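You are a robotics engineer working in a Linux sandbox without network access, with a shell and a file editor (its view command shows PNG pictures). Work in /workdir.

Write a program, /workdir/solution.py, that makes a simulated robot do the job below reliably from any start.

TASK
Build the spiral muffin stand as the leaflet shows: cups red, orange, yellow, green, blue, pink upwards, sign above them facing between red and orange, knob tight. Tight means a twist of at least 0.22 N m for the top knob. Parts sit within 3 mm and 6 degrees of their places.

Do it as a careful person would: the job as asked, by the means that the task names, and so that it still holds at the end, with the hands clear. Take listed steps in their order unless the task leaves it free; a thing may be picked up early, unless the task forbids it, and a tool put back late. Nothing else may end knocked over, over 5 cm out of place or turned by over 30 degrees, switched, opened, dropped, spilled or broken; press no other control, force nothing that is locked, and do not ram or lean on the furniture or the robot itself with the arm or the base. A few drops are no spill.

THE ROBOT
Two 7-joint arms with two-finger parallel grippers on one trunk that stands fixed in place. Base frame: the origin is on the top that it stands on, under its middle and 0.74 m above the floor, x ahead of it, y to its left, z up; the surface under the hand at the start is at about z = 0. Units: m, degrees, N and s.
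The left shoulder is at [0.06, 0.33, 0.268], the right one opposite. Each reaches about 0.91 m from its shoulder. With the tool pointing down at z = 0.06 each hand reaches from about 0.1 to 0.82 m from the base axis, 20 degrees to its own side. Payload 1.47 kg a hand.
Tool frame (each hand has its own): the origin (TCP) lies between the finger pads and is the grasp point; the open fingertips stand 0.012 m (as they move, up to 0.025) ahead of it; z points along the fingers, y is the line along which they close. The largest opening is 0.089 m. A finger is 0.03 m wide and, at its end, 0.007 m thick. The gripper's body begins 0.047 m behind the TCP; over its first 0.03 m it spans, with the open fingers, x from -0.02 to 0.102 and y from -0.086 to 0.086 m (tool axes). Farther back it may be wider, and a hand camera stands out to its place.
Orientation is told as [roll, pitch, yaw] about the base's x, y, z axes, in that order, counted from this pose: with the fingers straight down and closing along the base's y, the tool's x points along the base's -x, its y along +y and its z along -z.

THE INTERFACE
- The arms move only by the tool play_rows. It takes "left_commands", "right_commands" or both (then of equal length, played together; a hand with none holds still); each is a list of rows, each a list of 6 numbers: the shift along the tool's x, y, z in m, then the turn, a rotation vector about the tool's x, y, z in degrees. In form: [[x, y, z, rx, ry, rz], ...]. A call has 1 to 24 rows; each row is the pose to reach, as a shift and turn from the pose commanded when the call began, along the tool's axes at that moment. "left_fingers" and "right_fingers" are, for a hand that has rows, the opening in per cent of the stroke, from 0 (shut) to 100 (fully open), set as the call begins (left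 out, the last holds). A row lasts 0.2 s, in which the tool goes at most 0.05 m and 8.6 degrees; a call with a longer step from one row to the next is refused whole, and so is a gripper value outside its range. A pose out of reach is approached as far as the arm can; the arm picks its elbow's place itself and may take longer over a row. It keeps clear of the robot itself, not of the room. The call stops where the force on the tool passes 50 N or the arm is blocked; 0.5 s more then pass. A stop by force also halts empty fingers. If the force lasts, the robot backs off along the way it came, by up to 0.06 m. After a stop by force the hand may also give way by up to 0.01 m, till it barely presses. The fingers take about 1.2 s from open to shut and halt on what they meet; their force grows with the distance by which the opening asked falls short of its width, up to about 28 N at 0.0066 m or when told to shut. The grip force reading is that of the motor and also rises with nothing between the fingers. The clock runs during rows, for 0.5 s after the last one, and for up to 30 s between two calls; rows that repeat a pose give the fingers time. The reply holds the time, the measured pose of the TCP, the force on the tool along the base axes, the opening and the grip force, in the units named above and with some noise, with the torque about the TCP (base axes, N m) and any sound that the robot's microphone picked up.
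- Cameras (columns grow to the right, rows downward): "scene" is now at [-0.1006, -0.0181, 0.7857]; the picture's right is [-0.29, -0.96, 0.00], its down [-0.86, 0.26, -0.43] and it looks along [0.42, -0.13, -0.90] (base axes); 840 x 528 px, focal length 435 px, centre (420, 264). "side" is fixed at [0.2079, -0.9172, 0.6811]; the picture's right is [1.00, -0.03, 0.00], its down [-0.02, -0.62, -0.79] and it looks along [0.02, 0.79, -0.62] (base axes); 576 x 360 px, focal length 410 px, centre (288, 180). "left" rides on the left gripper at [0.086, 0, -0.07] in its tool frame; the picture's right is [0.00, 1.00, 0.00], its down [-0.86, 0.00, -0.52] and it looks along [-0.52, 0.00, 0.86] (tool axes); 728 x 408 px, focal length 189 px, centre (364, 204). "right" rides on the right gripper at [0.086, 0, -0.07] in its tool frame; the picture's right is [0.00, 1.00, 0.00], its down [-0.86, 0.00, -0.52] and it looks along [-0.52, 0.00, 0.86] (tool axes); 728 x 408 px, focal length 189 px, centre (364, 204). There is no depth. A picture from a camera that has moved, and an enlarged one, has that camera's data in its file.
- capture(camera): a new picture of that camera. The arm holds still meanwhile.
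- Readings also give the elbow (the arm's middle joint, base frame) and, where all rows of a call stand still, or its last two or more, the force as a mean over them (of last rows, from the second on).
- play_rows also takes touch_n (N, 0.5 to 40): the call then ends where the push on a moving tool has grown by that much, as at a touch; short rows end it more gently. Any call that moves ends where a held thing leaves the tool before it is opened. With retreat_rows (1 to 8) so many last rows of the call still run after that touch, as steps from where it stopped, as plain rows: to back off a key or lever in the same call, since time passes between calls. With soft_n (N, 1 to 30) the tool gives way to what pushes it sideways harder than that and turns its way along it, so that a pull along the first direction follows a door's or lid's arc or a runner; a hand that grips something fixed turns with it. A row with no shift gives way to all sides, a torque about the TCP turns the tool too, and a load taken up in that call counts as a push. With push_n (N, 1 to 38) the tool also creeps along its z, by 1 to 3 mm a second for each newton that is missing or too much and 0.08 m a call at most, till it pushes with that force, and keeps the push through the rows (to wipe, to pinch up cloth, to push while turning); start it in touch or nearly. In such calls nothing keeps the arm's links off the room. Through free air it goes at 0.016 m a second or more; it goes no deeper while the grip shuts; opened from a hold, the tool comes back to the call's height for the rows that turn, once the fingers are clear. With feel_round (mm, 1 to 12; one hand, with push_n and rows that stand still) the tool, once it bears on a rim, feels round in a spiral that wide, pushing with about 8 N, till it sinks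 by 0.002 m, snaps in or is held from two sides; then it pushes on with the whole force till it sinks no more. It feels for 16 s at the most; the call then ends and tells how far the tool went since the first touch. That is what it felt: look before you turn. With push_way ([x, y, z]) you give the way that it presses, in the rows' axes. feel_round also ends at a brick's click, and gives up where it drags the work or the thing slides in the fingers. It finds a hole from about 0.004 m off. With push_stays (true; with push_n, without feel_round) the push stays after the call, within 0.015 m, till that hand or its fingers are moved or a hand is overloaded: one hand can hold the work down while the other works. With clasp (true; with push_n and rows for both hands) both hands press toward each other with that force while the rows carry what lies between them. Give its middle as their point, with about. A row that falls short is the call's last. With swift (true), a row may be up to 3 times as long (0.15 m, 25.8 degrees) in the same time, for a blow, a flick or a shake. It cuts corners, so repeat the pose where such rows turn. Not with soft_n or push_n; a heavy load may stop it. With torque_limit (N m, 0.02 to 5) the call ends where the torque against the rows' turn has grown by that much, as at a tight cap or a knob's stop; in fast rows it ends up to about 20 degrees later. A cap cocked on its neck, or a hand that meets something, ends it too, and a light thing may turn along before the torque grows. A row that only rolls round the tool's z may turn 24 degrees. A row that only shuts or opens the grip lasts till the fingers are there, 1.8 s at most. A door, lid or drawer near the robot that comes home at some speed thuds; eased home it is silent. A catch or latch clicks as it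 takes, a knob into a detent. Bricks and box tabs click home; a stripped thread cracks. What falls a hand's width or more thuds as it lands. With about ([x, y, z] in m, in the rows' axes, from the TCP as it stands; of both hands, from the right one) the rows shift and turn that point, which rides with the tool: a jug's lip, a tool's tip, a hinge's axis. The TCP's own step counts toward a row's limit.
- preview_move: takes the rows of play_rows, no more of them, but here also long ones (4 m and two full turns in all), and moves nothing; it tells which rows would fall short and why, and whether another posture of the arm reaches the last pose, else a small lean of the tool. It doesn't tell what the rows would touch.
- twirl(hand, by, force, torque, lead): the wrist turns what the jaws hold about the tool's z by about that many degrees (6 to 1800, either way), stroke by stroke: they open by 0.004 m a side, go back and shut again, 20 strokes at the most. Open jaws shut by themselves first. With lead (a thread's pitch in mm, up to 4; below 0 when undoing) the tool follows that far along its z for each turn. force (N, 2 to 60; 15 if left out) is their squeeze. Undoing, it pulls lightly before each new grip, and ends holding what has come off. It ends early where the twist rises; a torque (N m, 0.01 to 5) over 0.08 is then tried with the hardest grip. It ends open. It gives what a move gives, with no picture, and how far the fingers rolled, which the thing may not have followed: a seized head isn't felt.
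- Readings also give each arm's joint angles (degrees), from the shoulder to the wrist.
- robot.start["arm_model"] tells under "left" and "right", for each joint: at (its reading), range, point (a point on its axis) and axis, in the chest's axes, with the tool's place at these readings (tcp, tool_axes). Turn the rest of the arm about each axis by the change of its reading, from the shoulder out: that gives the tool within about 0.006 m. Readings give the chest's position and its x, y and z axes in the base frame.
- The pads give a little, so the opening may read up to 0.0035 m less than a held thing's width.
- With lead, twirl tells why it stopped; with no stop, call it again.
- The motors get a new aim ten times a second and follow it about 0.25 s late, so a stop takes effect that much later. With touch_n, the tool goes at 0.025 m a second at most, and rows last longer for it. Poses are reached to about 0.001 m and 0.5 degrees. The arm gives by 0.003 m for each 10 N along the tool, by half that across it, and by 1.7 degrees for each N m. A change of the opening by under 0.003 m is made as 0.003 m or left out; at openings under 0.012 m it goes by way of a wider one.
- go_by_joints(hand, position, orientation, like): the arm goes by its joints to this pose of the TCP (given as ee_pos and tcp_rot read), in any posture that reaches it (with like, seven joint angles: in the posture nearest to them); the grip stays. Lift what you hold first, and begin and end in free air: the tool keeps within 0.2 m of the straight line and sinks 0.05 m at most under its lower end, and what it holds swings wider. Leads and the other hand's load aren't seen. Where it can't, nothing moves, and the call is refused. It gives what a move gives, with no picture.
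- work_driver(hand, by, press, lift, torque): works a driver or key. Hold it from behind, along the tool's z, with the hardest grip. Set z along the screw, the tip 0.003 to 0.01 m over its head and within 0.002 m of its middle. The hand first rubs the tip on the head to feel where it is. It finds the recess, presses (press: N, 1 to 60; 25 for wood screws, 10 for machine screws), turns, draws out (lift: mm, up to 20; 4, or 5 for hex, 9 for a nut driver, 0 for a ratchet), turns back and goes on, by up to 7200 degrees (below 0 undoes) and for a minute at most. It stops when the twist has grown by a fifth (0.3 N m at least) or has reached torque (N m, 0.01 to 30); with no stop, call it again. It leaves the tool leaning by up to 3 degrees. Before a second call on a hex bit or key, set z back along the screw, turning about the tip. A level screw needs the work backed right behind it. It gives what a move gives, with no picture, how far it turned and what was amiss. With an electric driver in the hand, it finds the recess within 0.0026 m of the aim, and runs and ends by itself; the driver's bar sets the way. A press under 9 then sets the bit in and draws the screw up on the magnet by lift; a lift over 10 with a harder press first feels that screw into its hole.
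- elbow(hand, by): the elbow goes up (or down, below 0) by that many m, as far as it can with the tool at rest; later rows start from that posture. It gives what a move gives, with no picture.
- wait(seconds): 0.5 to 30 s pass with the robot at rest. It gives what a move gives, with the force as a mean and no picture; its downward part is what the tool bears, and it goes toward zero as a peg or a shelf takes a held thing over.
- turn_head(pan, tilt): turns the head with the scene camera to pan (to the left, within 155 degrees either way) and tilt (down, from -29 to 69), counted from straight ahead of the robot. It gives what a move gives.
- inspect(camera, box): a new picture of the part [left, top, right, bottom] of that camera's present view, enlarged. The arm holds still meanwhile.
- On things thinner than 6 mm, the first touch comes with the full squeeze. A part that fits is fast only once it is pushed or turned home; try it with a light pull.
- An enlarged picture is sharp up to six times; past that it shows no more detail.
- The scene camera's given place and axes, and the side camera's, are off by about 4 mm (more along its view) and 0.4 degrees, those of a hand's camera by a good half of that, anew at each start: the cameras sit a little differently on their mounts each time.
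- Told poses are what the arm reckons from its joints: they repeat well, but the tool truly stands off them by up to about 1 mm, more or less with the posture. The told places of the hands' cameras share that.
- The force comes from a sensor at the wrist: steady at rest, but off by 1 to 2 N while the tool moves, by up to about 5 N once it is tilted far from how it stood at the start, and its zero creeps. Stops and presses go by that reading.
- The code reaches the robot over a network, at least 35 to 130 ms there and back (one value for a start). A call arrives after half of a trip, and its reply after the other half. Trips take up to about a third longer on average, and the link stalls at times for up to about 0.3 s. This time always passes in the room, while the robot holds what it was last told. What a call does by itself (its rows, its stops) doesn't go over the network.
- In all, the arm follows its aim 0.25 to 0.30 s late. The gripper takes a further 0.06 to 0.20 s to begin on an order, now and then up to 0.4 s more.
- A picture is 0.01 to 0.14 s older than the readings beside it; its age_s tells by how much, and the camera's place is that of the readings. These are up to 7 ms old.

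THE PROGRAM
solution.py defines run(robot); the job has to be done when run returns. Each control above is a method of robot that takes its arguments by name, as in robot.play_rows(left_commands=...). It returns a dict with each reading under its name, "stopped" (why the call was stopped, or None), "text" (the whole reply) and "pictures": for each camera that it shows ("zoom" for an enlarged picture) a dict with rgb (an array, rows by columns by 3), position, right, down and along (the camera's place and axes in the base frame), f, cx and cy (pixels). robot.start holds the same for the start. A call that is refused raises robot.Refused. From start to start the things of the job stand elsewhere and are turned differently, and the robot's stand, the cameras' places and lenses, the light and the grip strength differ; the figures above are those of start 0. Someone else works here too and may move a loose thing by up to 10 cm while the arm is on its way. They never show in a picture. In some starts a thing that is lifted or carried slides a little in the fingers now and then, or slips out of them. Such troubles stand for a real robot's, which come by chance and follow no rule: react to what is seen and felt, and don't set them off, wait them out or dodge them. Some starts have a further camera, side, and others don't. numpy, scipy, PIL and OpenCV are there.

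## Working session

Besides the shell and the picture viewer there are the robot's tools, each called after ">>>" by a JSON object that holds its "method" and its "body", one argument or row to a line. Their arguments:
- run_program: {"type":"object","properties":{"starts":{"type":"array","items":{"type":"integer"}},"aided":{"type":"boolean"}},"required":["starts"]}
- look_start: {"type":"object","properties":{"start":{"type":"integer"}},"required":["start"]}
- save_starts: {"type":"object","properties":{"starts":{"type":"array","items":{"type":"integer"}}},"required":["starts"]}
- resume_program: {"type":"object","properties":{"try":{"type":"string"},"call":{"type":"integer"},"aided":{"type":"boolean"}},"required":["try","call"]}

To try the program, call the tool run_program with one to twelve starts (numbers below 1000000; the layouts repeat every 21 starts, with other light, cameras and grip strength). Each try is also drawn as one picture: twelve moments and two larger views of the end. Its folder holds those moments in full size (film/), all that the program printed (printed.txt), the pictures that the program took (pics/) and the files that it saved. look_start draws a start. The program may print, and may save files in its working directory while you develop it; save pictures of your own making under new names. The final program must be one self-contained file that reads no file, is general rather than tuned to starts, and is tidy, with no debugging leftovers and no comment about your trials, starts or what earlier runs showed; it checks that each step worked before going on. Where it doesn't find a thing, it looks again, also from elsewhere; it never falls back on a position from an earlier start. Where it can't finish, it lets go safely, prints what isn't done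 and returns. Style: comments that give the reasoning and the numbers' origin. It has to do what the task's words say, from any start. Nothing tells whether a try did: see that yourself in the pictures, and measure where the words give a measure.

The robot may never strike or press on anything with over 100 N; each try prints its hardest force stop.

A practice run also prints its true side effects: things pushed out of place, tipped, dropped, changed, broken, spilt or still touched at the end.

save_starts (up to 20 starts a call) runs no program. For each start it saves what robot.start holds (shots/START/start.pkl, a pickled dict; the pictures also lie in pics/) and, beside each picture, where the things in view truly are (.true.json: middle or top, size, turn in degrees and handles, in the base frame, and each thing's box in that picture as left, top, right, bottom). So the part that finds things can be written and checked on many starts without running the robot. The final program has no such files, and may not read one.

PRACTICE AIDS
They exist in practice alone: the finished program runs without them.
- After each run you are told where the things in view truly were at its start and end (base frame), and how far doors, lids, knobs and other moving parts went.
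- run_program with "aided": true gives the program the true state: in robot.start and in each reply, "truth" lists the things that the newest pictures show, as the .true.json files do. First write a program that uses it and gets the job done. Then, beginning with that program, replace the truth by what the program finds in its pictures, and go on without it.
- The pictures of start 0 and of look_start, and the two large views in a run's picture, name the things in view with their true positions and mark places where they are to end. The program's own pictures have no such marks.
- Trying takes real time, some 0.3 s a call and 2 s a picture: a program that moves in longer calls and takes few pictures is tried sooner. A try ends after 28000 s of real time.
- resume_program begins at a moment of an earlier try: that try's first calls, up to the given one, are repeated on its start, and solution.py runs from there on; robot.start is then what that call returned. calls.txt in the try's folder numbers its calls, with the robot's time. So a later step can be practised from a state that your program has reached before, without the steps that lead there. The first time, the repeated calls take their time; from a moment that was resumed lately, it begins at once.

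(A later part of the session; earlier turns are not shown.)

```bash
cd /workdir; ls; ls runs | tail -20; wc -l src/*.py; echo; tail -n 30 /tmp/p0.txt /tmp/p1.txt; ps aux | grep p1.py | head
```

```text
build.py
dev
mont.py
pics
runs
shots
solution.py
src
start0
013_start115
013_start119
013_start121
013_start124
014_start18
015_start18
015_start3
015_start5
015_start9
016_start0
016_start18
016_start5
016_start9
017_start0
017_start18
017_start5
017_start9
018_start5
019_start5
020_start5
   81 src/a_base.py
   90 src/b_shape.py
  143 src/c_parts.py
  118 src/d_arm.py
  218 src/e_room.py
  124 src/f_view.py
  162 src/f_yfind.py
   93 src/g_rig.py
  179 src/h_eyes.py
  227 src/i_plan.py
  317 src/j_job.py
 1752 total

==> /tmp/p0.txt <==

==> /tmp/p1.txt <==
agent     4251  0.0  0.0   4320  2632 ?        S    19:53   0:00 grep p1.py
```

```bash
cd /workdir; cat src/a_base.py src/b_shape.py src/c_parts.py
```

```text
import contextlib
import copy
import functools
import itertools
from dataclasses import dataclass

import cv2
import numpy as np
from scipy import ndimage
from scipy.spatial import ConvexHull
from scipy.spatial.transform import Rotation

# ---------------------------------------------------------------------------------------------
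# Poses: 4 x 4 matrices in metres; angles are degrees unless a name or docstring says otherwise.
# ---------------------------------------------------------------------------------------------
HANDS = ("left", "right")
OTHER = {"left": "right", "right": "left"}
TOOL_DOWN = np.diag([-1.0, 1.0, -1.0])  # the tool's axes at roll = pitch = yaw = 0
UP = np.array([0.0, 0.0, 1.0])


def pose_of(position=(0, 0, 0), axes=np.eye(3)):
    pose = np.eye(4)
    pose[:3, :3], pose[:3, 3] = axes, position
    return pose


def turn(axis, angle):
    return Rotation.from_euler(axis, angle, degrees=True).as_matrix()


def upright(x, y, z, yaw):
    return pose_of((x, y, z), turn("z", yaw))


def nudge(change):
    """The pose for a shift (first three numbers) and a rotation vector (last three)."""
    return pose_of(change[:3], Rotation.from_rotvec(change[3:6], degrees=True).as_matrix())


def change_of(pose):
    return np.r_[pose[:3, 3], Rotation.from_matrix(pose[:3, :3]).as_rotvec(degrees=True)]


def shifted(pose, shift):
    return pose_of(pose[:3, 3] + shift, pose[:3, :3])


def inverse(pose):
    return pose_of(-pose[:3, 3] @ pose[:3, :3], pose[:3, :3].T)


def apply(pose, points):
    return np.asarray(points) @ pose[:3, :3].T + pose[:3, 3]


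def yaw_of(pose):
    return np.degrees(np.arctan2(pose[1, 0] - pose[0, 1], pose[0, 0] + pose[1, 1]))


def lean_of(pose):
    return np.degrees(np.arccos(np.clip(pose[2, 2], -1, 1)))


def wrap(angle, period=360.0):
    return (angle + period / 2) % period - period / 2


def heading(angle):
    angle = np.radians(angle)
    return np.stack([np.cos(angle), np.sin(angle), np.zeros_like(angle)], -1)


def unit(vectors):
    return vectors / np.maximum(np.linalg.norm(vectors, axis=-1, keepdims=True), 1e-12)


def apart(a, b):
    """The level distance between two poses."""
    return np.linalg.norm(a[:2, 3] - b[:2, 3])


# ---------------------------------------------------------------------------------------------
# Shapes: the edges that a camera can see of a thing, and the convex solids that hide them.
# ---------------------------------------------------------------------------------------------
class Shape:
    """A thing in its own frame, built from convex solids. Sizes are given in millimetres."""

    def __init__(self, spacing=1.5):
        self.spacing = spacing
        self.points, self.tangents = np.empty((0, 3)), np.empty((0, 3))
        self.planes, self.firsts = np.empty((0, 4)), []  # all solids' faces, and each solid's first
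        self.cones = []

    def _add_edge(self, points, tangents):
        self.points = np.r_[self.points, points / 1000]
        self.tangents = np.r_[self.tangents, unit(tangents)]

    def _add_solid(self, corners):
        planes = np.unique(ConvexHull(corners / 1000).equations.round(7), axis=0)
        planes[:, 3] += 0.00012  # a little smaller, so that a solid does not hide its own edges
        self.firsts.append(len(self.planes))
        self.planes = np.r_[self.planes, planes]

    def line(self, a, b):
        count = int(np.linalg.norm(b - a) / self.spacing)
        share = (np.arange(count)[:, None] + 0.5) / max(count, 1)
        self._add_edge(a + share * (b - a), np.tile(b - a, (count, 1)))
        return self

    def outline(self, corners):
        for a, b in zip(corners, np.roll(corners, 1, 0)):
            self.line(a, b)
        return self

    def circle(self, radius, z, x=0.0):
        angles = np.linspace(0, 360, int(2 * np.pi * radius / self.spacing), endpoint=False)
        self._add_edge(heading(angles) * radius + (x, 0, z), heading(angles + 90))
        return self

    def turned(self, profile, x=0.0):
        """A convex solid of revolution from its (radius, height) corners, lowest first."""
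        ring = heading(np.arange(0, 360, 15.0))
        self._add_solid(np.concatenate([ring * radius + (x, 0, z) for radius, z in profile]))
        for radius, z in profile:
            self.circle(radius, z, x)
        self.cones += [np.r_[x, low, high] / 1000 for low, high in zip(profile, profile[1:])]
        return self

    def prism(self, low, high):
        self._add_solid(np.r_[low, high])
        for a, b in zip(low, high):
            self.line(a, b)
        return self.outline(low).outline(high)

    def box(self, xs, ys, zs):
        plan = [(xs[0], ys[0]), (xs[1], ys[0]), (xs[1], ys[1]), (xs[0], ys[1])]
        return self.prism(*(np.c_[plan, np.full(4, float(z))] for z in zs))

    def hides(self, points, eye):
        """Which points lie behind or inside this thing, seen from the eye (own frame)."""
        start = self.planes[:, :3] @ points.T + self.planes[:, 3:]
        slope = (self.planes @ np.r_[eye, 1])[:, None] - start
        crossing = -start / np.where(np.abs(slope) < 1e-12, 1e-12, slope)
        enters = np.maximum.reduceat(np.where(slope < 0, crossing, 0), self.firsts)
        leaves = np.minimum.reduceat(np.where(slope >= 0, crossing, 1), self.firsts)
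        return (enters.clip(0) < leaves.clip(None, 1)).any(0)

    def edges(self, eye):
        """Points and directions of the edges and round flanks that the eye sees (own frame)."""
        points, tangents = [self.points], [self.tangents]
        for x, r0, z0, r1, z1 in self.cones:
            count = int(1000 * np.hypot(r1 - r0, z1 - z0) / self.spacing)
            reach = max(np.hypot(eye[0] - x, eye[1]), 1e-9)
            # The sight line grazes a cone where its radius, carried on to the eye's height,
            # is the eye's distance from the axis times the cosine of the angle between them.
            cosine = (r0 + (r1 - r0) * (eye[2] - z0) / (z1 - z0)) / reach
            for side in (-1, 1) if count and abs(cosine) < 1 else ():
                out = heading(np.degrees(np.arctan2(eye[1], eye[0] - x) + side * np.arccos(cosine)))
                a, b = out * r0 + (x, 0, z0), out * r1 + (x, 0, z1)
                points.append(a + (np.arange(count)[:, None] + 0.5) / count * (b - a))
                tangents.append(np.tile(unit(b - a), (count, 1)))
        points, tangents = np.concatenate(points), np.concatenate(tangents)
        seen = ~self.hides(points, eye)
        return points[seen], tangents[seen]


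def hexagon(across_flats, z, yaw=0.0):
    """Corners of a hexagon with a flat facing along yaw."""
    return heading(np.arange(30, 390, 60.0) + yaw) * across_flats / np.sqrt(3) + (0, 0, z)



# ---------------------------------------------------------------------------------------------
# The kit. Sizes were measured in enlarged pictures of the parts and between the fingers. A
# part's frame lies in the middle of its underside, with x along an arm or out of the sign's face.
# ---------------------------------------------------------------------------------------------
POST_FLATS, HOLE_FLATS = 14.0, 14.4  # mm across the flats: 0.2 mm and 3 degrees of play
POST_SHOULDER, POST_TIP = 0.223, 0.243  # where the full hexagon ends, and the stud on top of it
FOOT_TOP = 0.022
PEG_OUT, PEG_SEAT = 0.085, 0.0065  # a cup's place on its arm
COLOURS = ("red", "orange", "yellow", "green", "blue", "pink")


@dataclass(eq=False)
class Kind:
    shape: Shape
    bulk: list  # upright cylinders that enclose it: x, y, radius, height in mm
    height: float  # of the piece that the fingers hold
    width: float = 0.0  # between the fingers
    floor: float = 0.002  # the fingers stay this far over its underside
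    period: float = 0.0  # the turn after which it looks the same; 0 if it is round
    middle: float = 0.0  # x of the middle between the fingers


def ring_shape(radius, height, chamfer, hole_yaw=0.0):
    profile = [(radius, chamfer), (radius, height - chamfer), (radius - chamfer, height)]
    return Shape().turned(profile).outline(hexagon(HOLE_FLATS, height, hole_yaw))


def post_shape():
    shape = Shape().prism(hexagon(POST_FLATS, 22), hexagon(POST_FLATS, 223))
    shape.prism(hexagon(POST_FLATS, 223), hexagon(8.8, 229.3))
    return shape.turned([(4, 229.3), (4, 240), (3, 243)])


POST = Kind(post_shape(), [(0, 0, 8.1, 243)], POST_TIP, period=60)
FOOT = Kind(Shape(6).turned([(82, 0), (82, 13)]),
            [(0, 0, 82, 15), (0, 0, 65, 19), (0, 0, 40, 22)], FOOT_TOP)
THICK = Kind(ring_shape(18, 18, 0.9), [(0, 0, 18, 18)], 0.018, 0.036, period=60)
THIN = Kind(ring_shape(15, 8, 0.6), [(0, 0, 15, 8)], 0.008, 0.030, period=60)
ARM = Kind(ring_shape(15, 26, 0.6).box((12, 75), (-8, 8), (0, 5.8))
           .turned([(13, 0), (13, 7)], 85).turned([(3.8, 7), (2.9, 16)], 85),
           [(0, 0, 15, 26), (85, 0, 13, 7), (85, 0, 4, 16)] + [(x, 0, 9, 6) for x in range(20, 75, 12)],
           0.026, 0.030, floor=0.009, period=360)  # held above its bar, so from any side
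ARM_END = Kind(ARM.shape, ARM.bulk, 0.007, 0.026, floor=0.0015, period=360, middle=PEG_OUT)  # held by its disc
SIGN = Kind(ring_shape(15, 26, 0.6, 30).box((14.5, 17.5), (-38, 38), (0, 26)),
            [(0, 0, 15, 26)] + [(16, y, 5, 26) for y in range(-36, 37, 12)],
            0.026, 0.0325, floor=0.009, period=360, middle=0.00125)
CUP = Kind(Shape().turned([(13, 0), (13, 10)]).turned([(25.5, 10.5), (28.7, 28)]).circle(27.3, 28),
           [(0, 0, 29, 28)], 0.028, 0.0575, floor=0.010)
KNOB = Kind(Shape().turned([(11, 0), (11, 16.5)]).turned([(17, 16.5), (17, 27.5), (12, 31.5)]),
            [(0, 0, 17, 32)], 0.0275, 0.034, floor=0.014)
TIN = Kind(Shape(6).turned([(99, 0), (99, 86)]), [(0, 0, 103, 92), (0, 0, 16, 115)], 0.086)
KIT = {"foot": FOOT, "thick collar": THICK, "arm": ARM, "sign": SIGN, "thin collar": THIN, "knob": KNOB,
       **{colour + " cup": CUP for colour in COLOURS}, "red tin": TIN, "green tin": TIN}


@dataclass(eq=False)
class Part:
    name: str
    kind: Kind
    pose: np.ndarray

    def solids(self):
        """Its bulk as the planner's solids (see gap_to)."""
        bulk = np.array(self.kind.bulk) / 1000
        middles = apply(self.pose, bulk * (1, 1, 0, 0.5) @ np.eye(4)[:, [0, 1, 3]])
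        sine = np.sin(np.radians(lean_of(self.pose)))
        radius, half = bulk[:, 2], bulk[:, 3] / 2
        return np.c_[middles, radius + half * sine, half + radius * sine, 0 * half]


class Group:
    """Parts that stand firmly together, as one shape in the given frame."""

    def __init__(self, parts, frame):
        self.members = [(part.kind.shape, inverse(frame) @ part.pose) for part in parts]

    def edges(self, eye):
        found = []
        for shape, pose in self.members:
            points, tangents = shape.edges(apply(inverse(pose), eye))
            edges = np.c_[apply(pose, points), tangents @ pose[:3, :3].T]
            for other, place in self.members:
                if place is not pose:
                    edges = edges[~other.hides(apply(inverse(place), edges[:, :3]), apply(inverse(place), eye))]
            found.append(edges)
        return np.hsplit(np.concatenate(found), 2)


# ---------------------------------------------------------------------------------------------
# The gripper, in its tool frame, from the robot's data and from side views.
# ---------------------------------------------------------------------------------------------
STROKE = 0.0887
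PAD_HALF = 0.016


def tip_ahead(opening):
    """How far the fingertips stand ahead of the TCP: they swing on 55 mm links as they shut."""
    return np.sqrt(0.055 ** 2 - (0.0355 - (STROKE - opening) / 2) ** 2) - 0.030


@functools.cache
def hand_boxes(opening):
    """The hand as boxes (x, y and z ranges in mm): body, block, camera, strut, plug, flange, fingers."""
    boxes = [((-20, 29), (-50, 50), (-80, -48)), ((-37, 37), (-50, 50), (-152, -80)),
             ((-56, -32), (-16, 16), (-120, -83)), ((72, 108), (-13, 13), (-100, -66)),
             ((37, 80), (-8, 8), (-130, -95)), ((-15, 15), (-55, 55), (-175, -152)), ((-38, 38), (-38, 38), (-240, -152))]
    pad, tip = 500 * opening, 1000 * tip_ahead(opening)
    for thick, back, front in ((7, 9, 0), (14, 36, 9), (34, 60, 36), (44, 110, 60)):
        for side in (-1, 1):
            boxes.append(((-16, 16), sorted((side * pad, side * (pad + thick))), (tip - back, tip - front)))
    return boxes


@functools.cache
def hand_shape(opening):
    """What of the hand can stand in its own camera's view: the body and the fingers."""
    shape, boxes = Shape(50), hand_boxes(opening)
    for box in boxes[:1] + boxes[-8:]:
        shape.box(*box)
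    return shape


@functools.cache
def hand_balls(opening):
    """The hand as balls (x, y, z, radius) that fill its boxes and bulge a little towards the edges."""
    balls = []
    for box in np.array(hand_boxes(opening)):
        radius = np.diff(box).min() / 2
        steps = [np.linspace(low + radius, high - radius, int(np.ceil((high - low) / radius / 1.4 - 0.5)))
                 for low, high in box]
        balls += [(*centre, radius + min(0.2 * radius, 3)) for centre in itertools.product(*steps)]
    return np.array(balls) / 1000


def grasp_of(kind, azimuth, tilt):
    """The tool's pose in a part's frame. The fingers lean by tilt towards azimuth, with the
    camera behind them. The part's top meets the pads' middle line, as deep as its floor allows."""
    axes = turn("z", azimuth) @ turn("y", -tilt) @ TOOL_DOWN
    tilt = np.radians(tilt)
    depth = (kind.height - kind.floor - PAD_HALF * abs(np.sin(tilt))) / np.cos(tilt)
    return pose_of((kind.middle, 0, kind.height) - axes[:, 2] * (tip_ahead(kind.width) - depth), axes)
```

```bash
cd /workdir; cat src/d_arm.py src/e_room.py
```

```text
# ---------------------------------------------------------------------------------------------
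# The arms: where their links are, and which joint angles reach a pose.
# ---------------------------------------------------------------------------------------------
# Capsules round the right arm's links as pictures show them: the joint that carries it (from 0),
# its two ends from that joint with the arm upright, and its radius, in mm. The left is mirrored.
CAPSULES = [
    (0, (0, 0, -250), (0, 0, 0), 47), (0, (0, 0, 0), (0, 100, 0), 48),
    (1, (0, 100, 0), (0, 100, 110), 45), (1, (0, 100, 110), (0, 0, 110), 47), (1, (0, 0, 110), (0, 0, 200), 47),
    (2, (0, 0, -90), (52, 0, 0), 48), (2, (52, 0, 0), (52, -90, 0), 44),
    (3, (0, -90, 0), (-78, -90, 80), 40), (3, (-78, -90, 80), (-78, 0, 80), 44), (3, (-78, 0, 80), (-78, 0, 180), 44),
    (4, (0, 0, -160), (0, 0, -130), 42), (4, (0, 0, -130), (0, -70, -60), 35),
    (4, (0, -70, -60), (0, -70, 0), 36), (4, (0, -70, 0), (0, 0, 0), 40),
    (5, (0, 0, 0), (-76, 0, 0), 42), (5, (-76, 0, -10), (-76, 0, 0), 40)]


def balls_along(a, b, radius):
    """A capsule as balls, three quarters of their radius apart (metres from millimetres)."""
    count = int(np.ceil(np.linalg.norm(np.subtract(b, a)) / (0.75 * radius))) + 1
    return np.c_[np.linspace(a, b, count), np.full(count, radius)] / 1000


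def turns_about(axis, angles):
    """Rotation matrices about one unit axis, for an array of angles."""
    cross = np.cross(np.eye(3), axis)
    angles = np.radians(angles)[..., None, None]
    return np.eye(3) + np.sin(angles) * cross + (1 - np.cos(angles)) * (cross @ cross)


class Arm:
    def __init__(self, model, chest):
        # Turn the told chain back, joint by joint, to the upright arm at which all readings are 0.
        points, axes = np.array(model["point"]) + chest, unit(np.array(model["axis"]))
        tcp, tool = np.array(model["tcp"]) + chest, np.array(model["tool_axes"]).T
        for i, reading in enumerate(model["at"]):
            back = turns_about(axes[i], -reading)
            points[i + 1:] = (points[i + 1:] - points[i]) @ back.T + points[i]
            axes[i + 1:] = axes[i + 1:] @ back.T
            tcp, tool = back @ (tcp - points[i]) + points[i], back @ tool
        self.shoulder, self.axes, self.tool = points[0], axes.round(), tool.round()
        self.offsets = np.diff(np.r_[points, [tcp]], axis=0) * (1, 0, 1)
        self.low, self.high = np.array(model["range"]).T
        self.hand = self.axes[0, 2]  # +1 for the right arm, -1 for its mirror image
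        balls = [balls_along(a, b, radius) * (1, self.hand, 1, 1) for _, a, b, radius in CAPSULES]
        self.links = np.repeat([capsule[0] for capsule in CAPSULES], [len(b) for b in balls])
        self.centres, self.radii = np.concatenate(balls)[:, :3], np.concatenate(balls)[:, 3]

    def frames(self, joints):
        """For rows of joint angles: the poses of the seven links and of the tool."""
        joints = np.atleast_2d(joints)
        frames = np.tile(np.eye(4), (len(joints), 8, 1, 1))
        axes, place = np.eye(3), self.shoulder
        for i in range(7):
            axes = axes @ turns_about(self.axes[i], joints[:, i])
            frames[:, i, :3, :3], frames[:, i, :3, 3] = axes, place
            place = place + axes @ self.offsets[i]
        frames[:, 7, :3, :3], frames[:, 7, :3, 3] = axes @ self.tool, place
        return frames

    def balls(self, frames):
        own = frames[:, self.links]
        return (own[..., :3, :3] @ self.centres[..., None])[..., 0] + own[..., :3, 3]

    def slack(self, joints):
        """Degrees to the nearest end of a joint's range, a stretched elbow or a straight wrist
        (where the arm loses a direction). The elbow's offsets make it stretched at 23 degrees."""
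        ends = np.minimum(joints - self.low, self.high - joints).min(-1)
        return np.minimum(ends, np.minimum(joints[..., 3] - 35, np.abs(joints[..., 5]) + 5))

    def postures(self, tools):
        """Joint angles that reach these tool poses, and the index of the pose for each.

        The spare joint is taken to be the last one. Its angle fixes the wrist point, whose
        distance from the shoulder fixes the elbow's angle; the arm then swivels about the line
        between them until the forearm is square to the wrist's axis (two ways)."""
        index, last, way = (grid.ravel() for grid in np.meshgrid(
            np.arange(len(tools)), np.arange(-165, 166, 5.0), (-1, 1), indexing="ij"))
        flange = tools[index, :3, :3] @ self.tool.T
        wrist = flange @ turns_about(self.axes[6], -last)
        line = tools[index, :3, 3] - flange @ self.offsets[6] - wrist @ self.offsets[5] - self.shoulder
        upper, fore = self.offsets[:3].sum(0), self.offsets[3:5].sum(0)
        cosine = ((line ** 2).sum(1) - upper @ upper - fore @ fore) / (2 * np.hypot(*upper[::2]) * np.hypot(*fore[::2]))
        elbow = np.degrees(np.arccos(cosine.clip(-1, 1)) + np.arctan2(*upper[::2]) - np.arctan2(*fore[::2]))
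        bend = turns_about(self.axes[3], elbow)
        own = unit(upper + bend @ fore)
        own = np.stack([own, np.broadcast_to(self.axes[3], own.shape), np.cross(own, self.axes[3])], 2)
        forearm = (bend[:, None, :, 2] @ own)[:, 0]
        line, hinge = unit(line), wrist[:, :, 1]
        along = (line * hinge).sum(1)
        swivel = -forearm[:, 0] * along / (forearm[:, 2] * np.sqrt(1 - along ** 2) + 1e-12)
        first = unit(hinge - along[:, None] * line)
        third = swivel[:, None] * first + (way * np.sqrt((1 - swivel ** 2).clip(0)))[:, None] * np.cross(line, first)
        found = (np.abs(cosine) < 1) & (np.abs(swivel) < 1)
        top = (np.stack([line, np.cross(third, line), third], 2) @ own.transpose(0, 2, 1))[found]
        rest = (top @ bend[found]).transpose(0, 2, 1) @ wrist[found]
        joints = np.degrees(np.c_[
            np.arctan2(top[:, 1, 2], top[:, 0, 2]), np.arccos(top[:, 2, 2].clip(-1, 1)),
            np.arctan2(top[:, 2, 1], -top[:, 2, 0]), np.radians(elbow[found]),
            np.arctan2(-rest[:, 0, 1], rest[:, 1, 1]), np.arctan2(-rest[:, 2, 0], rest[:, 2, 2])])
        joints = np.c_[joints * (self.hand, 1, self.hand, 1, self.hand, 1), last[found]]
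        # The upper arm lies the same with the shoulder turned half round and bent the other way.
        joints = np.r_[joints, wrap(joints * (1, -1, 1, 1, 1, 1, 1) + (180, 0, 180, 0, 0, 0, 0))]
        return joints, np.tile(index[found], 2)

    def follow(self, joints, tools):
        """The joint angles after rows to these nearby poses: the arm takes the least joint motion.
        A pose that is missed by 2 mm or more gives angles out of every range."""
        for _ in range(4):
            frames = self.frames(joints)
            axes = (frames[:, :7, :3, :3] @ self.axes[..., None])[..., 0]
            levers = frames[:, 7:, :3, 3] - frames[:, :7, :3, 3]
            rates = np.concatenate([np.cross(axes, levers), axes], 2)
            twist = Rotation.from_matrix(tools[:, :3, :3] @ frames[:, 7, :3, :3].transpose(0, 2, 1))
            miss = np.c_[tools[:, :3, 3] - frames[:, 7, :3, 3], twist.as_rotvec()]
            step = rates @ np.linalg.solve(rates.transpose(0, 2, 1) @ rates + 1e-5 * np.eye(6), miss[..., None])
            joints = joints + np.degrees(step[..., 0]).clip(-20, 20)
        return np.where(np.abs(miss).max(1, keepdims=True) < 0.002, joints, 360.0)


# ---------------------------------------------------------------------------------------------
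# The room: the robot keeps clear of itself only, so every move is checked here first.
# ---------------------------------------------------------------------------------------------
FAR = 0.04  # wider gaps are all the same to the planner
CELL, CORNER, CELLS = 0.01, np.array([-0.4, -1.2, 0.0]), (140, 240, 46)  # the map of clutter
BENT = 6  # with a straighter shoulder a pose does not tell its first and third joint apart
TALLEST = 0.35  # the leaflet, 0.3 m high, is the tallest thing on the table


def gap_to(points, solids):
    """Distance to solids: upright cylinders (middle, radius, half height), padded by a sixth number."""
    offset = points - solids[..., :3]
    side = np.hypot(offset[..., 0], offset[..., 1]) - solids[..., 3]
    rise = np.abs(offset[..., 2]) - solids[..., 4]
    return np.hypot(side.clip(0), rise.clip(0)) + np.maximum(side, rise).clip(None, 0) - solids[..., 5]


def as_solids(centres, radii):
    return np.concatenate([centres, np.broadcast_to(np.c_[0 * radii, 0 * radii, radii], centres.shape)], -1)


def least_gap(centres, radii, solids):
    """For each row of balls, the least gap to the solids (one set for all rows, or one each)."""
    solids = np.broadcast_to(solids, (len(centres),) + solids.shape[-2:])
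    middle = centres.mean(1, keepdims=True)
    spread = (np.linalg.norm(centres - middle, axis=2) + radii).max(1, keepdims=True)
    rows, near = np.nonzero(gap_to(middle, solids) < spread + FAR)
    gaps = np.full(len(centres), FAR)
    for at in range(0, len(rows), 4000):
        row, solid = rows[at:at + 4000], near[at:at + 4000]
        np.minimum.at(gaps, row, (gap_to(centres[row], solids[row, solid, None]) - radii).min(1))
    return gaps


def carry(poses, points):
    """Points (one set, or one for each pose) carried by each of the poses."""
    return points @ poses[:, :3, :3].transpose(0, 2, 1) + poses[:, None, :3, 3]


# The trunk as pictures show it: the mast, the head, the pedestal and the plate on it.
TRUNK = np.r_[balls_along((0, 0, 120), (-170, 0, 750), 30), balls_along((-180, 0, 790), (-110, 0, 790), 60)]
TRUNK = np.r_[as_solids(TRUNK[:, :3], TRUNK[:, 3]), [(0, 0, 0.05, 0.052, 0.05, 0)],
              [(x, 0, 0.105, 0.03, 0.018, 0) for x in np.linspace(-0.08, 0.055, 8)]]
SHY = np.array([0, 0, 0, 0, 0, 0.018])  # the robot halts a hand 20 to 27 mm from a column or the other arm


class Room:
    def __init__(self, rig):
        self.rig, self.arms = rig, rig.arms
        self.parts = []  # all that is known to stand on the table or on the stand
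        self.rests = {hand: rig.joints(hand) for hand in HANDS}  # each arm's posture while the other moves
        self.barred = {hand: [] for hand in HANDS}  # tool poses that the robot turned out not to reach
        self.random = np.random.default_rng(0)
        plinths = [(*arm.shoulder[:2], 0.006, 0.063, 0.006, 0) for arm in self.arms.values()]
        sockets = [(arm.shoulder[0] - 0.065, arm.shoulder[1], 0.03, 0.03, 0.03, 0) for arm in self.arms.values()]
        self.trunk = np.r_[TRUNK, plinths, sockets]
        self.set_clutter(np.zeros(CELLS[:2]))

    def now(self):
        """The room with the arms where they stand, in place of where they rest."""
        room = copy.copy(self)
        room.rests = {hand: self.rig.joints(hand) for hand in HANDS}
        return room

    def set_clutter(self, heights):
        """Takes the heights of all that is no part of the job: tins, leaflet, walls."""
        self.heights = heights
        free = (np.arange(CELLS[2]) + 0.5) * CELL > heights[..., None]
        self.clutter = np.ones(CELLS) if free.all() else (ndimage.distance_transform_edt(free) - 0.5) * CELL

    def clutter_gap(self, centres, radii):
        cells = np.moveaxis((centres - CORNER) / CELL - 0.5, -1, 0)
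        return (ndimage.map_coordinates(self.clutter, cells, order=1, mode="nearest") - radii).min(-1)

    def solids(self, spared=()):
        return np.concatenate([np.empty((0, 6))] + [part.solids() for part in self.parts if part not in spared])

    def body(self, hand, joints):
        """That arm's links and its open hand, as solids."""
        arm, balls = self.arms[hand], hand_balls(STROKE)
        frames = arm.frames(joints)
        return as_solids(arm.balls(frames)[0], arm.radii), as_solids(apply(frames[0, 7], balls[:, :3]), balls[:, 3])

    def others(self, hand):
        """The robot without that arm."""
        return np.r_[self.trunk, np.concatenate(self.body(OTHER[hand], self.rests[OTHER[hand]])) + SHY]

    def hand_gaps(self, hand, tools, opening, load, spared=(), rise=0.0):
        """Gaps of the hand and its load (points in the tool frame) to the room and to the rest of
        the robot, on the whole way straight up by rise."""
        sweep = np.array([0, 0, -rise / 2, 0, rise / 2, 0])
        solids, others = self.solids(spared) + sweep, self.others(hand) + sweep
        balls = hand_balls(opening)
        centres, radii = carry(tools, balls[:, :3]), balls[:, 3]
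        room = np.minimum(least_gap(centres, radii, solids), self.clutter_gap(centres, radii))
        if load is not None:
            # A part may pass closer than the hand may: the kit leaves it little more room itself.
            points, column = carry(tools, load), np.r_[self.arms[hand].shoulder[:2], 0.15, 0.047, 0.16, 0]
            gap = least_gap(points, 0.0, np.r_[solids, others, [column + sweep]])
            room = np.minimum(room, np.minimum(gap, self.clutter_gap(points, 0.0)) + 0.005)
        return room, least_gap(centres, radii, others)

    def link_gaps(self, hand, joints, opening, load=None):
        """Gaps of the arm's links to the room and to the robot, the arm's own hand included."""
        arm, solids, others = self.arms[hand], self.solids(), self.others(hand)
        frames = arm.frames(joints)
        centres = arm.balls(frames)
        swings = (arm.links > 0) | (arm.centres[:, 1] != 0)  # all but the column
        own = as_solids(centres, arm.radii) + SHY * ~swings[:, None]
        room = np.minimum(self.clutter_gap(centres[:, swings], arm.radii[swings]),
                          (centres[:, swings, 2] - arm.radii[swings]).min(1))
        robot = np.full(len(frames), FAR)
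        for links, behind in (((0, 1), -1), ((2, 3), 0), ((4, 5), 1)):
            group = swings & np.isin(arm.links, links)
            balls = centres[:, group], arm.radii[group]
            room = np.minimum(room, least_gap(*balls, solids))
            robot = np.minimum(robot, least_gap(*balls, others))
            robot = np.minimum(robot, least_gap(*balls, own[:, arm.links <= behind]))
        balls = hand_balls(opening)
        off_wrist = own[:, (arm.links < 4) | (arm.centres[:, 2] < -0.09)]
        robot = np.minimum(robot, least_gap(carry(frames[:, 7], balls[:, :3]), balls[:, 3], off_wrist))
        if load is not None:
            room = np.minimum(room, least_gap(carry(frames[:, 7], load), -0.008, own[:, swings & (arm.links < 4)]))
        return room, robot

    def posture_costs(self, hand, joints, opening, load=None):
        """Low for roomy postures, endless for those under the margins. The links keep 12 mm from
        the room, since the arm's posture is foreseen only to a degree or two."""
        room, robot = self.link_gaps(hand, joints, opening, load)
        slack = self.arms[hand].slack(joints)
        costs = 3 * np.exp(-room / 0.012) + 2 * np.exp(-robot / 0.012) + 2 * np.exp(-slack.clip(0) / 12)
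        costs += 0.1 * ((joints[:, [0, 2, 4]] / (120, 90, 60)) ** 2).sum(1)  # an untwisted arm is preferred
        return np.where((room > 0.012) & (robot > 0.004) & (slack > 8), costs, np.inf)

    def visits(self, hand, goals, rise, opening, loads=None, spared=()):
        """For each tool pose: the cost of coming straight down to it from rise above, and the
        joint angles to begin with. The hand may touch the spared parts."""
        arm = self.arms[hand]
        room, robot = self.hand_gaps(hand, goals, opening, loads, spared, rise)
        overhung = np.minimum(*self.hand_gaps(hand, goals, opening, loads, spared, rise + 0.12)) < 0  # hard to get at
        hand_costs = 3 * np.exp(-room / 0.008) + 2 * np.exp(-robot / 0.012) + 0.7 * overhung
        for pose in self.barred[hand]:
            robot[np.abs((goals - pose) * (1, 1, 1, 10)).max((1, 2)) < 0.2] = 0  # within 20 mm and 12 degrees
        fits = np.flatnonzero((room > 0.004) & (robot > 0.004))
        best, entries = np.full(len(goals), np.inf), np.zeros((len(goals), 7))
        joints, index = arm.postures(goals[fits])
        usable = (arm.slack(joints) > 8) & (joints[:, 5] > 0) & (np.abs(joints[:, 0]) < 150)
        joints, index = joints[usable], fits[index[usable]]
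        if not len(index):
            return best, entries
        costs = self.posture_costs(hand, joints, opening)
        order = np.lexsort((costs, index))
        rank = np.arange(len(order)) - np.searchsorted(index[order], index[order])
        keep = order[np.isin(rank, (0, 1, 3, 6)) & np.isfinite(costs[order])]  # a few unlike ones for each goal
        joints, index, costs = joints[keep], index[keep], costs[keep]
        for height in np.linspace(0, rise, int(np.ceil(rise / 0.045)) + 1)[1:] if len(keep) else ():
            joints = arm.follow(joints, goals[index] + pose_of((0, 0, height)) - np.eye(4))
            costs = np.maximum(costs, self.posture_costs(hand, joints, opening, None if loads is None else loads[index]))
        costs += 2 * np.exp(-(joints[:, 1] / (1.5 * BENT)) ** 2) + np.where(np.abs(joints[:, 1]) < BENT / 2, np.inf, 0)
        for i in np.argsort(-costs):
            best[index[i]], entries[index[i]] = costs[i] + hand_costs[index[i]], joints[i]
        return best, entries

    def route(self, hand, start, goal, opening, load=None, berth=0.01):
        """Joint angles between which the arm can go straight, from the start to the goal; or None."""
        arm = self.arms[hand]
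        levers = np.array([1.0, 1.0, 0.7, 0.7, 0.4, 0.5, 0.25])  # how far each joint swings the hand

        def gaps(joints):
            tools = arm.frames(joints)[:, 7]
            room, robot = np.minimum(self.hand_gaps(hand, tools, opening, load), self.link_gaps(hand, joints, opening, load))
            lowest = carry(tools, hand_balls(opening)[:, :3] if load is None else load)[..., 2].min(1)
            return np.c_[np.minimum(room, lowest - 0.015), robot, -0.04 * tools[:, 2, 2]]

        ends = np.array([start, goal])
        at_ends = gaps(ends) - 0.002

        def free(joints):
            """30 mm from the room and berth from the robot, with the fingers pointing downwards;
            near an end that has less, the margin grows from there."""
            away = np.linalg.norm((joints[:, None] - ends) * levers, axis=2)
            margins = (at_ends + 0.0003 * away[..., None]).min(1).clip(None, (0.03, berth, 0.012))
            return (gaps(joints) > margins).all(1) & (np.minimum(joints - arm.low, arm.high - joints) > 0).all(1)

        def passable(a, b):
            """Coarsely first, as most ways fail; then at every 1.5 degrees."""
            way = np.linspace(a, b, int(np.linalg.norm((b - a) * levers) / 1.5) + 3)
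            return free(way[4::8]).all() and free(way).all() if len(way) > 16 else free(way).all()

        def grow(tree):
            """Adds branches to a tree of ways: short moves of the tool, mostly upwards, with some
            change of posture, each as far as it is free."""
            stems = [tree[i] for i in (len(tree) * self.random.random(12) ** 0.5).astype(int)]
            roots = np.array([stem[-1] for stem in stems])
            tools = arm.frames(roots)[:, 7]
            tools[:, :3, 3] += self.random.normal((0, 0, 0.05), (0.05, 0.05, 0.03), (12, 3))
            aims = arm.follow(roots + self.random.normal(0, 10, roots.shape), tools)
            aims = np.where(aims < 360, aims, roots + self.random.normal(0, 20, roots.shape))
            ways = np.linspace(roots, roots + (aims - roots).clip(-30, 30), 21, axis=1)
            reached = np.cumprod(free(ways.reshape(-1, 7)).reshape(12, -1), axis=1).sum(1) - 1
            return [stem + [way[last]] for stem, way, last in zip(stems, ways, reached) if last > 6 and abs(way[last, 1]) > BENT]

        # Two trees of ways grow from the ends till a straight way joins them; then corners are cut.
        trees, new = ([[start]], [[goal]]), [[start]]
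        for side in itertools.islice(itertools.cycle((0, 1)), 60):
            for branch in new:
                nearest = min(trees[1 - side], key=lambda other: np.linalg.norm((other[-1] - branch[-1]) * levers))
                if passable(branch[-1], nearest[-1]):
                    way, cut = (branch + nearest[::-1])[::1 - 2 * side], [0]
                    while cut[-1] < len(way) - 1:
                        further = range(len(way) - 1, cut[-1] + 1, -1)
                        cut.append(next((i for i in further if passable(way[cut[-1]], way[i])), cut[-1] + 1))
                    return np.array(way)[cut]
            new = grow(trees[1 - side])
            trees[1 - side].extend(new)
        return None
```

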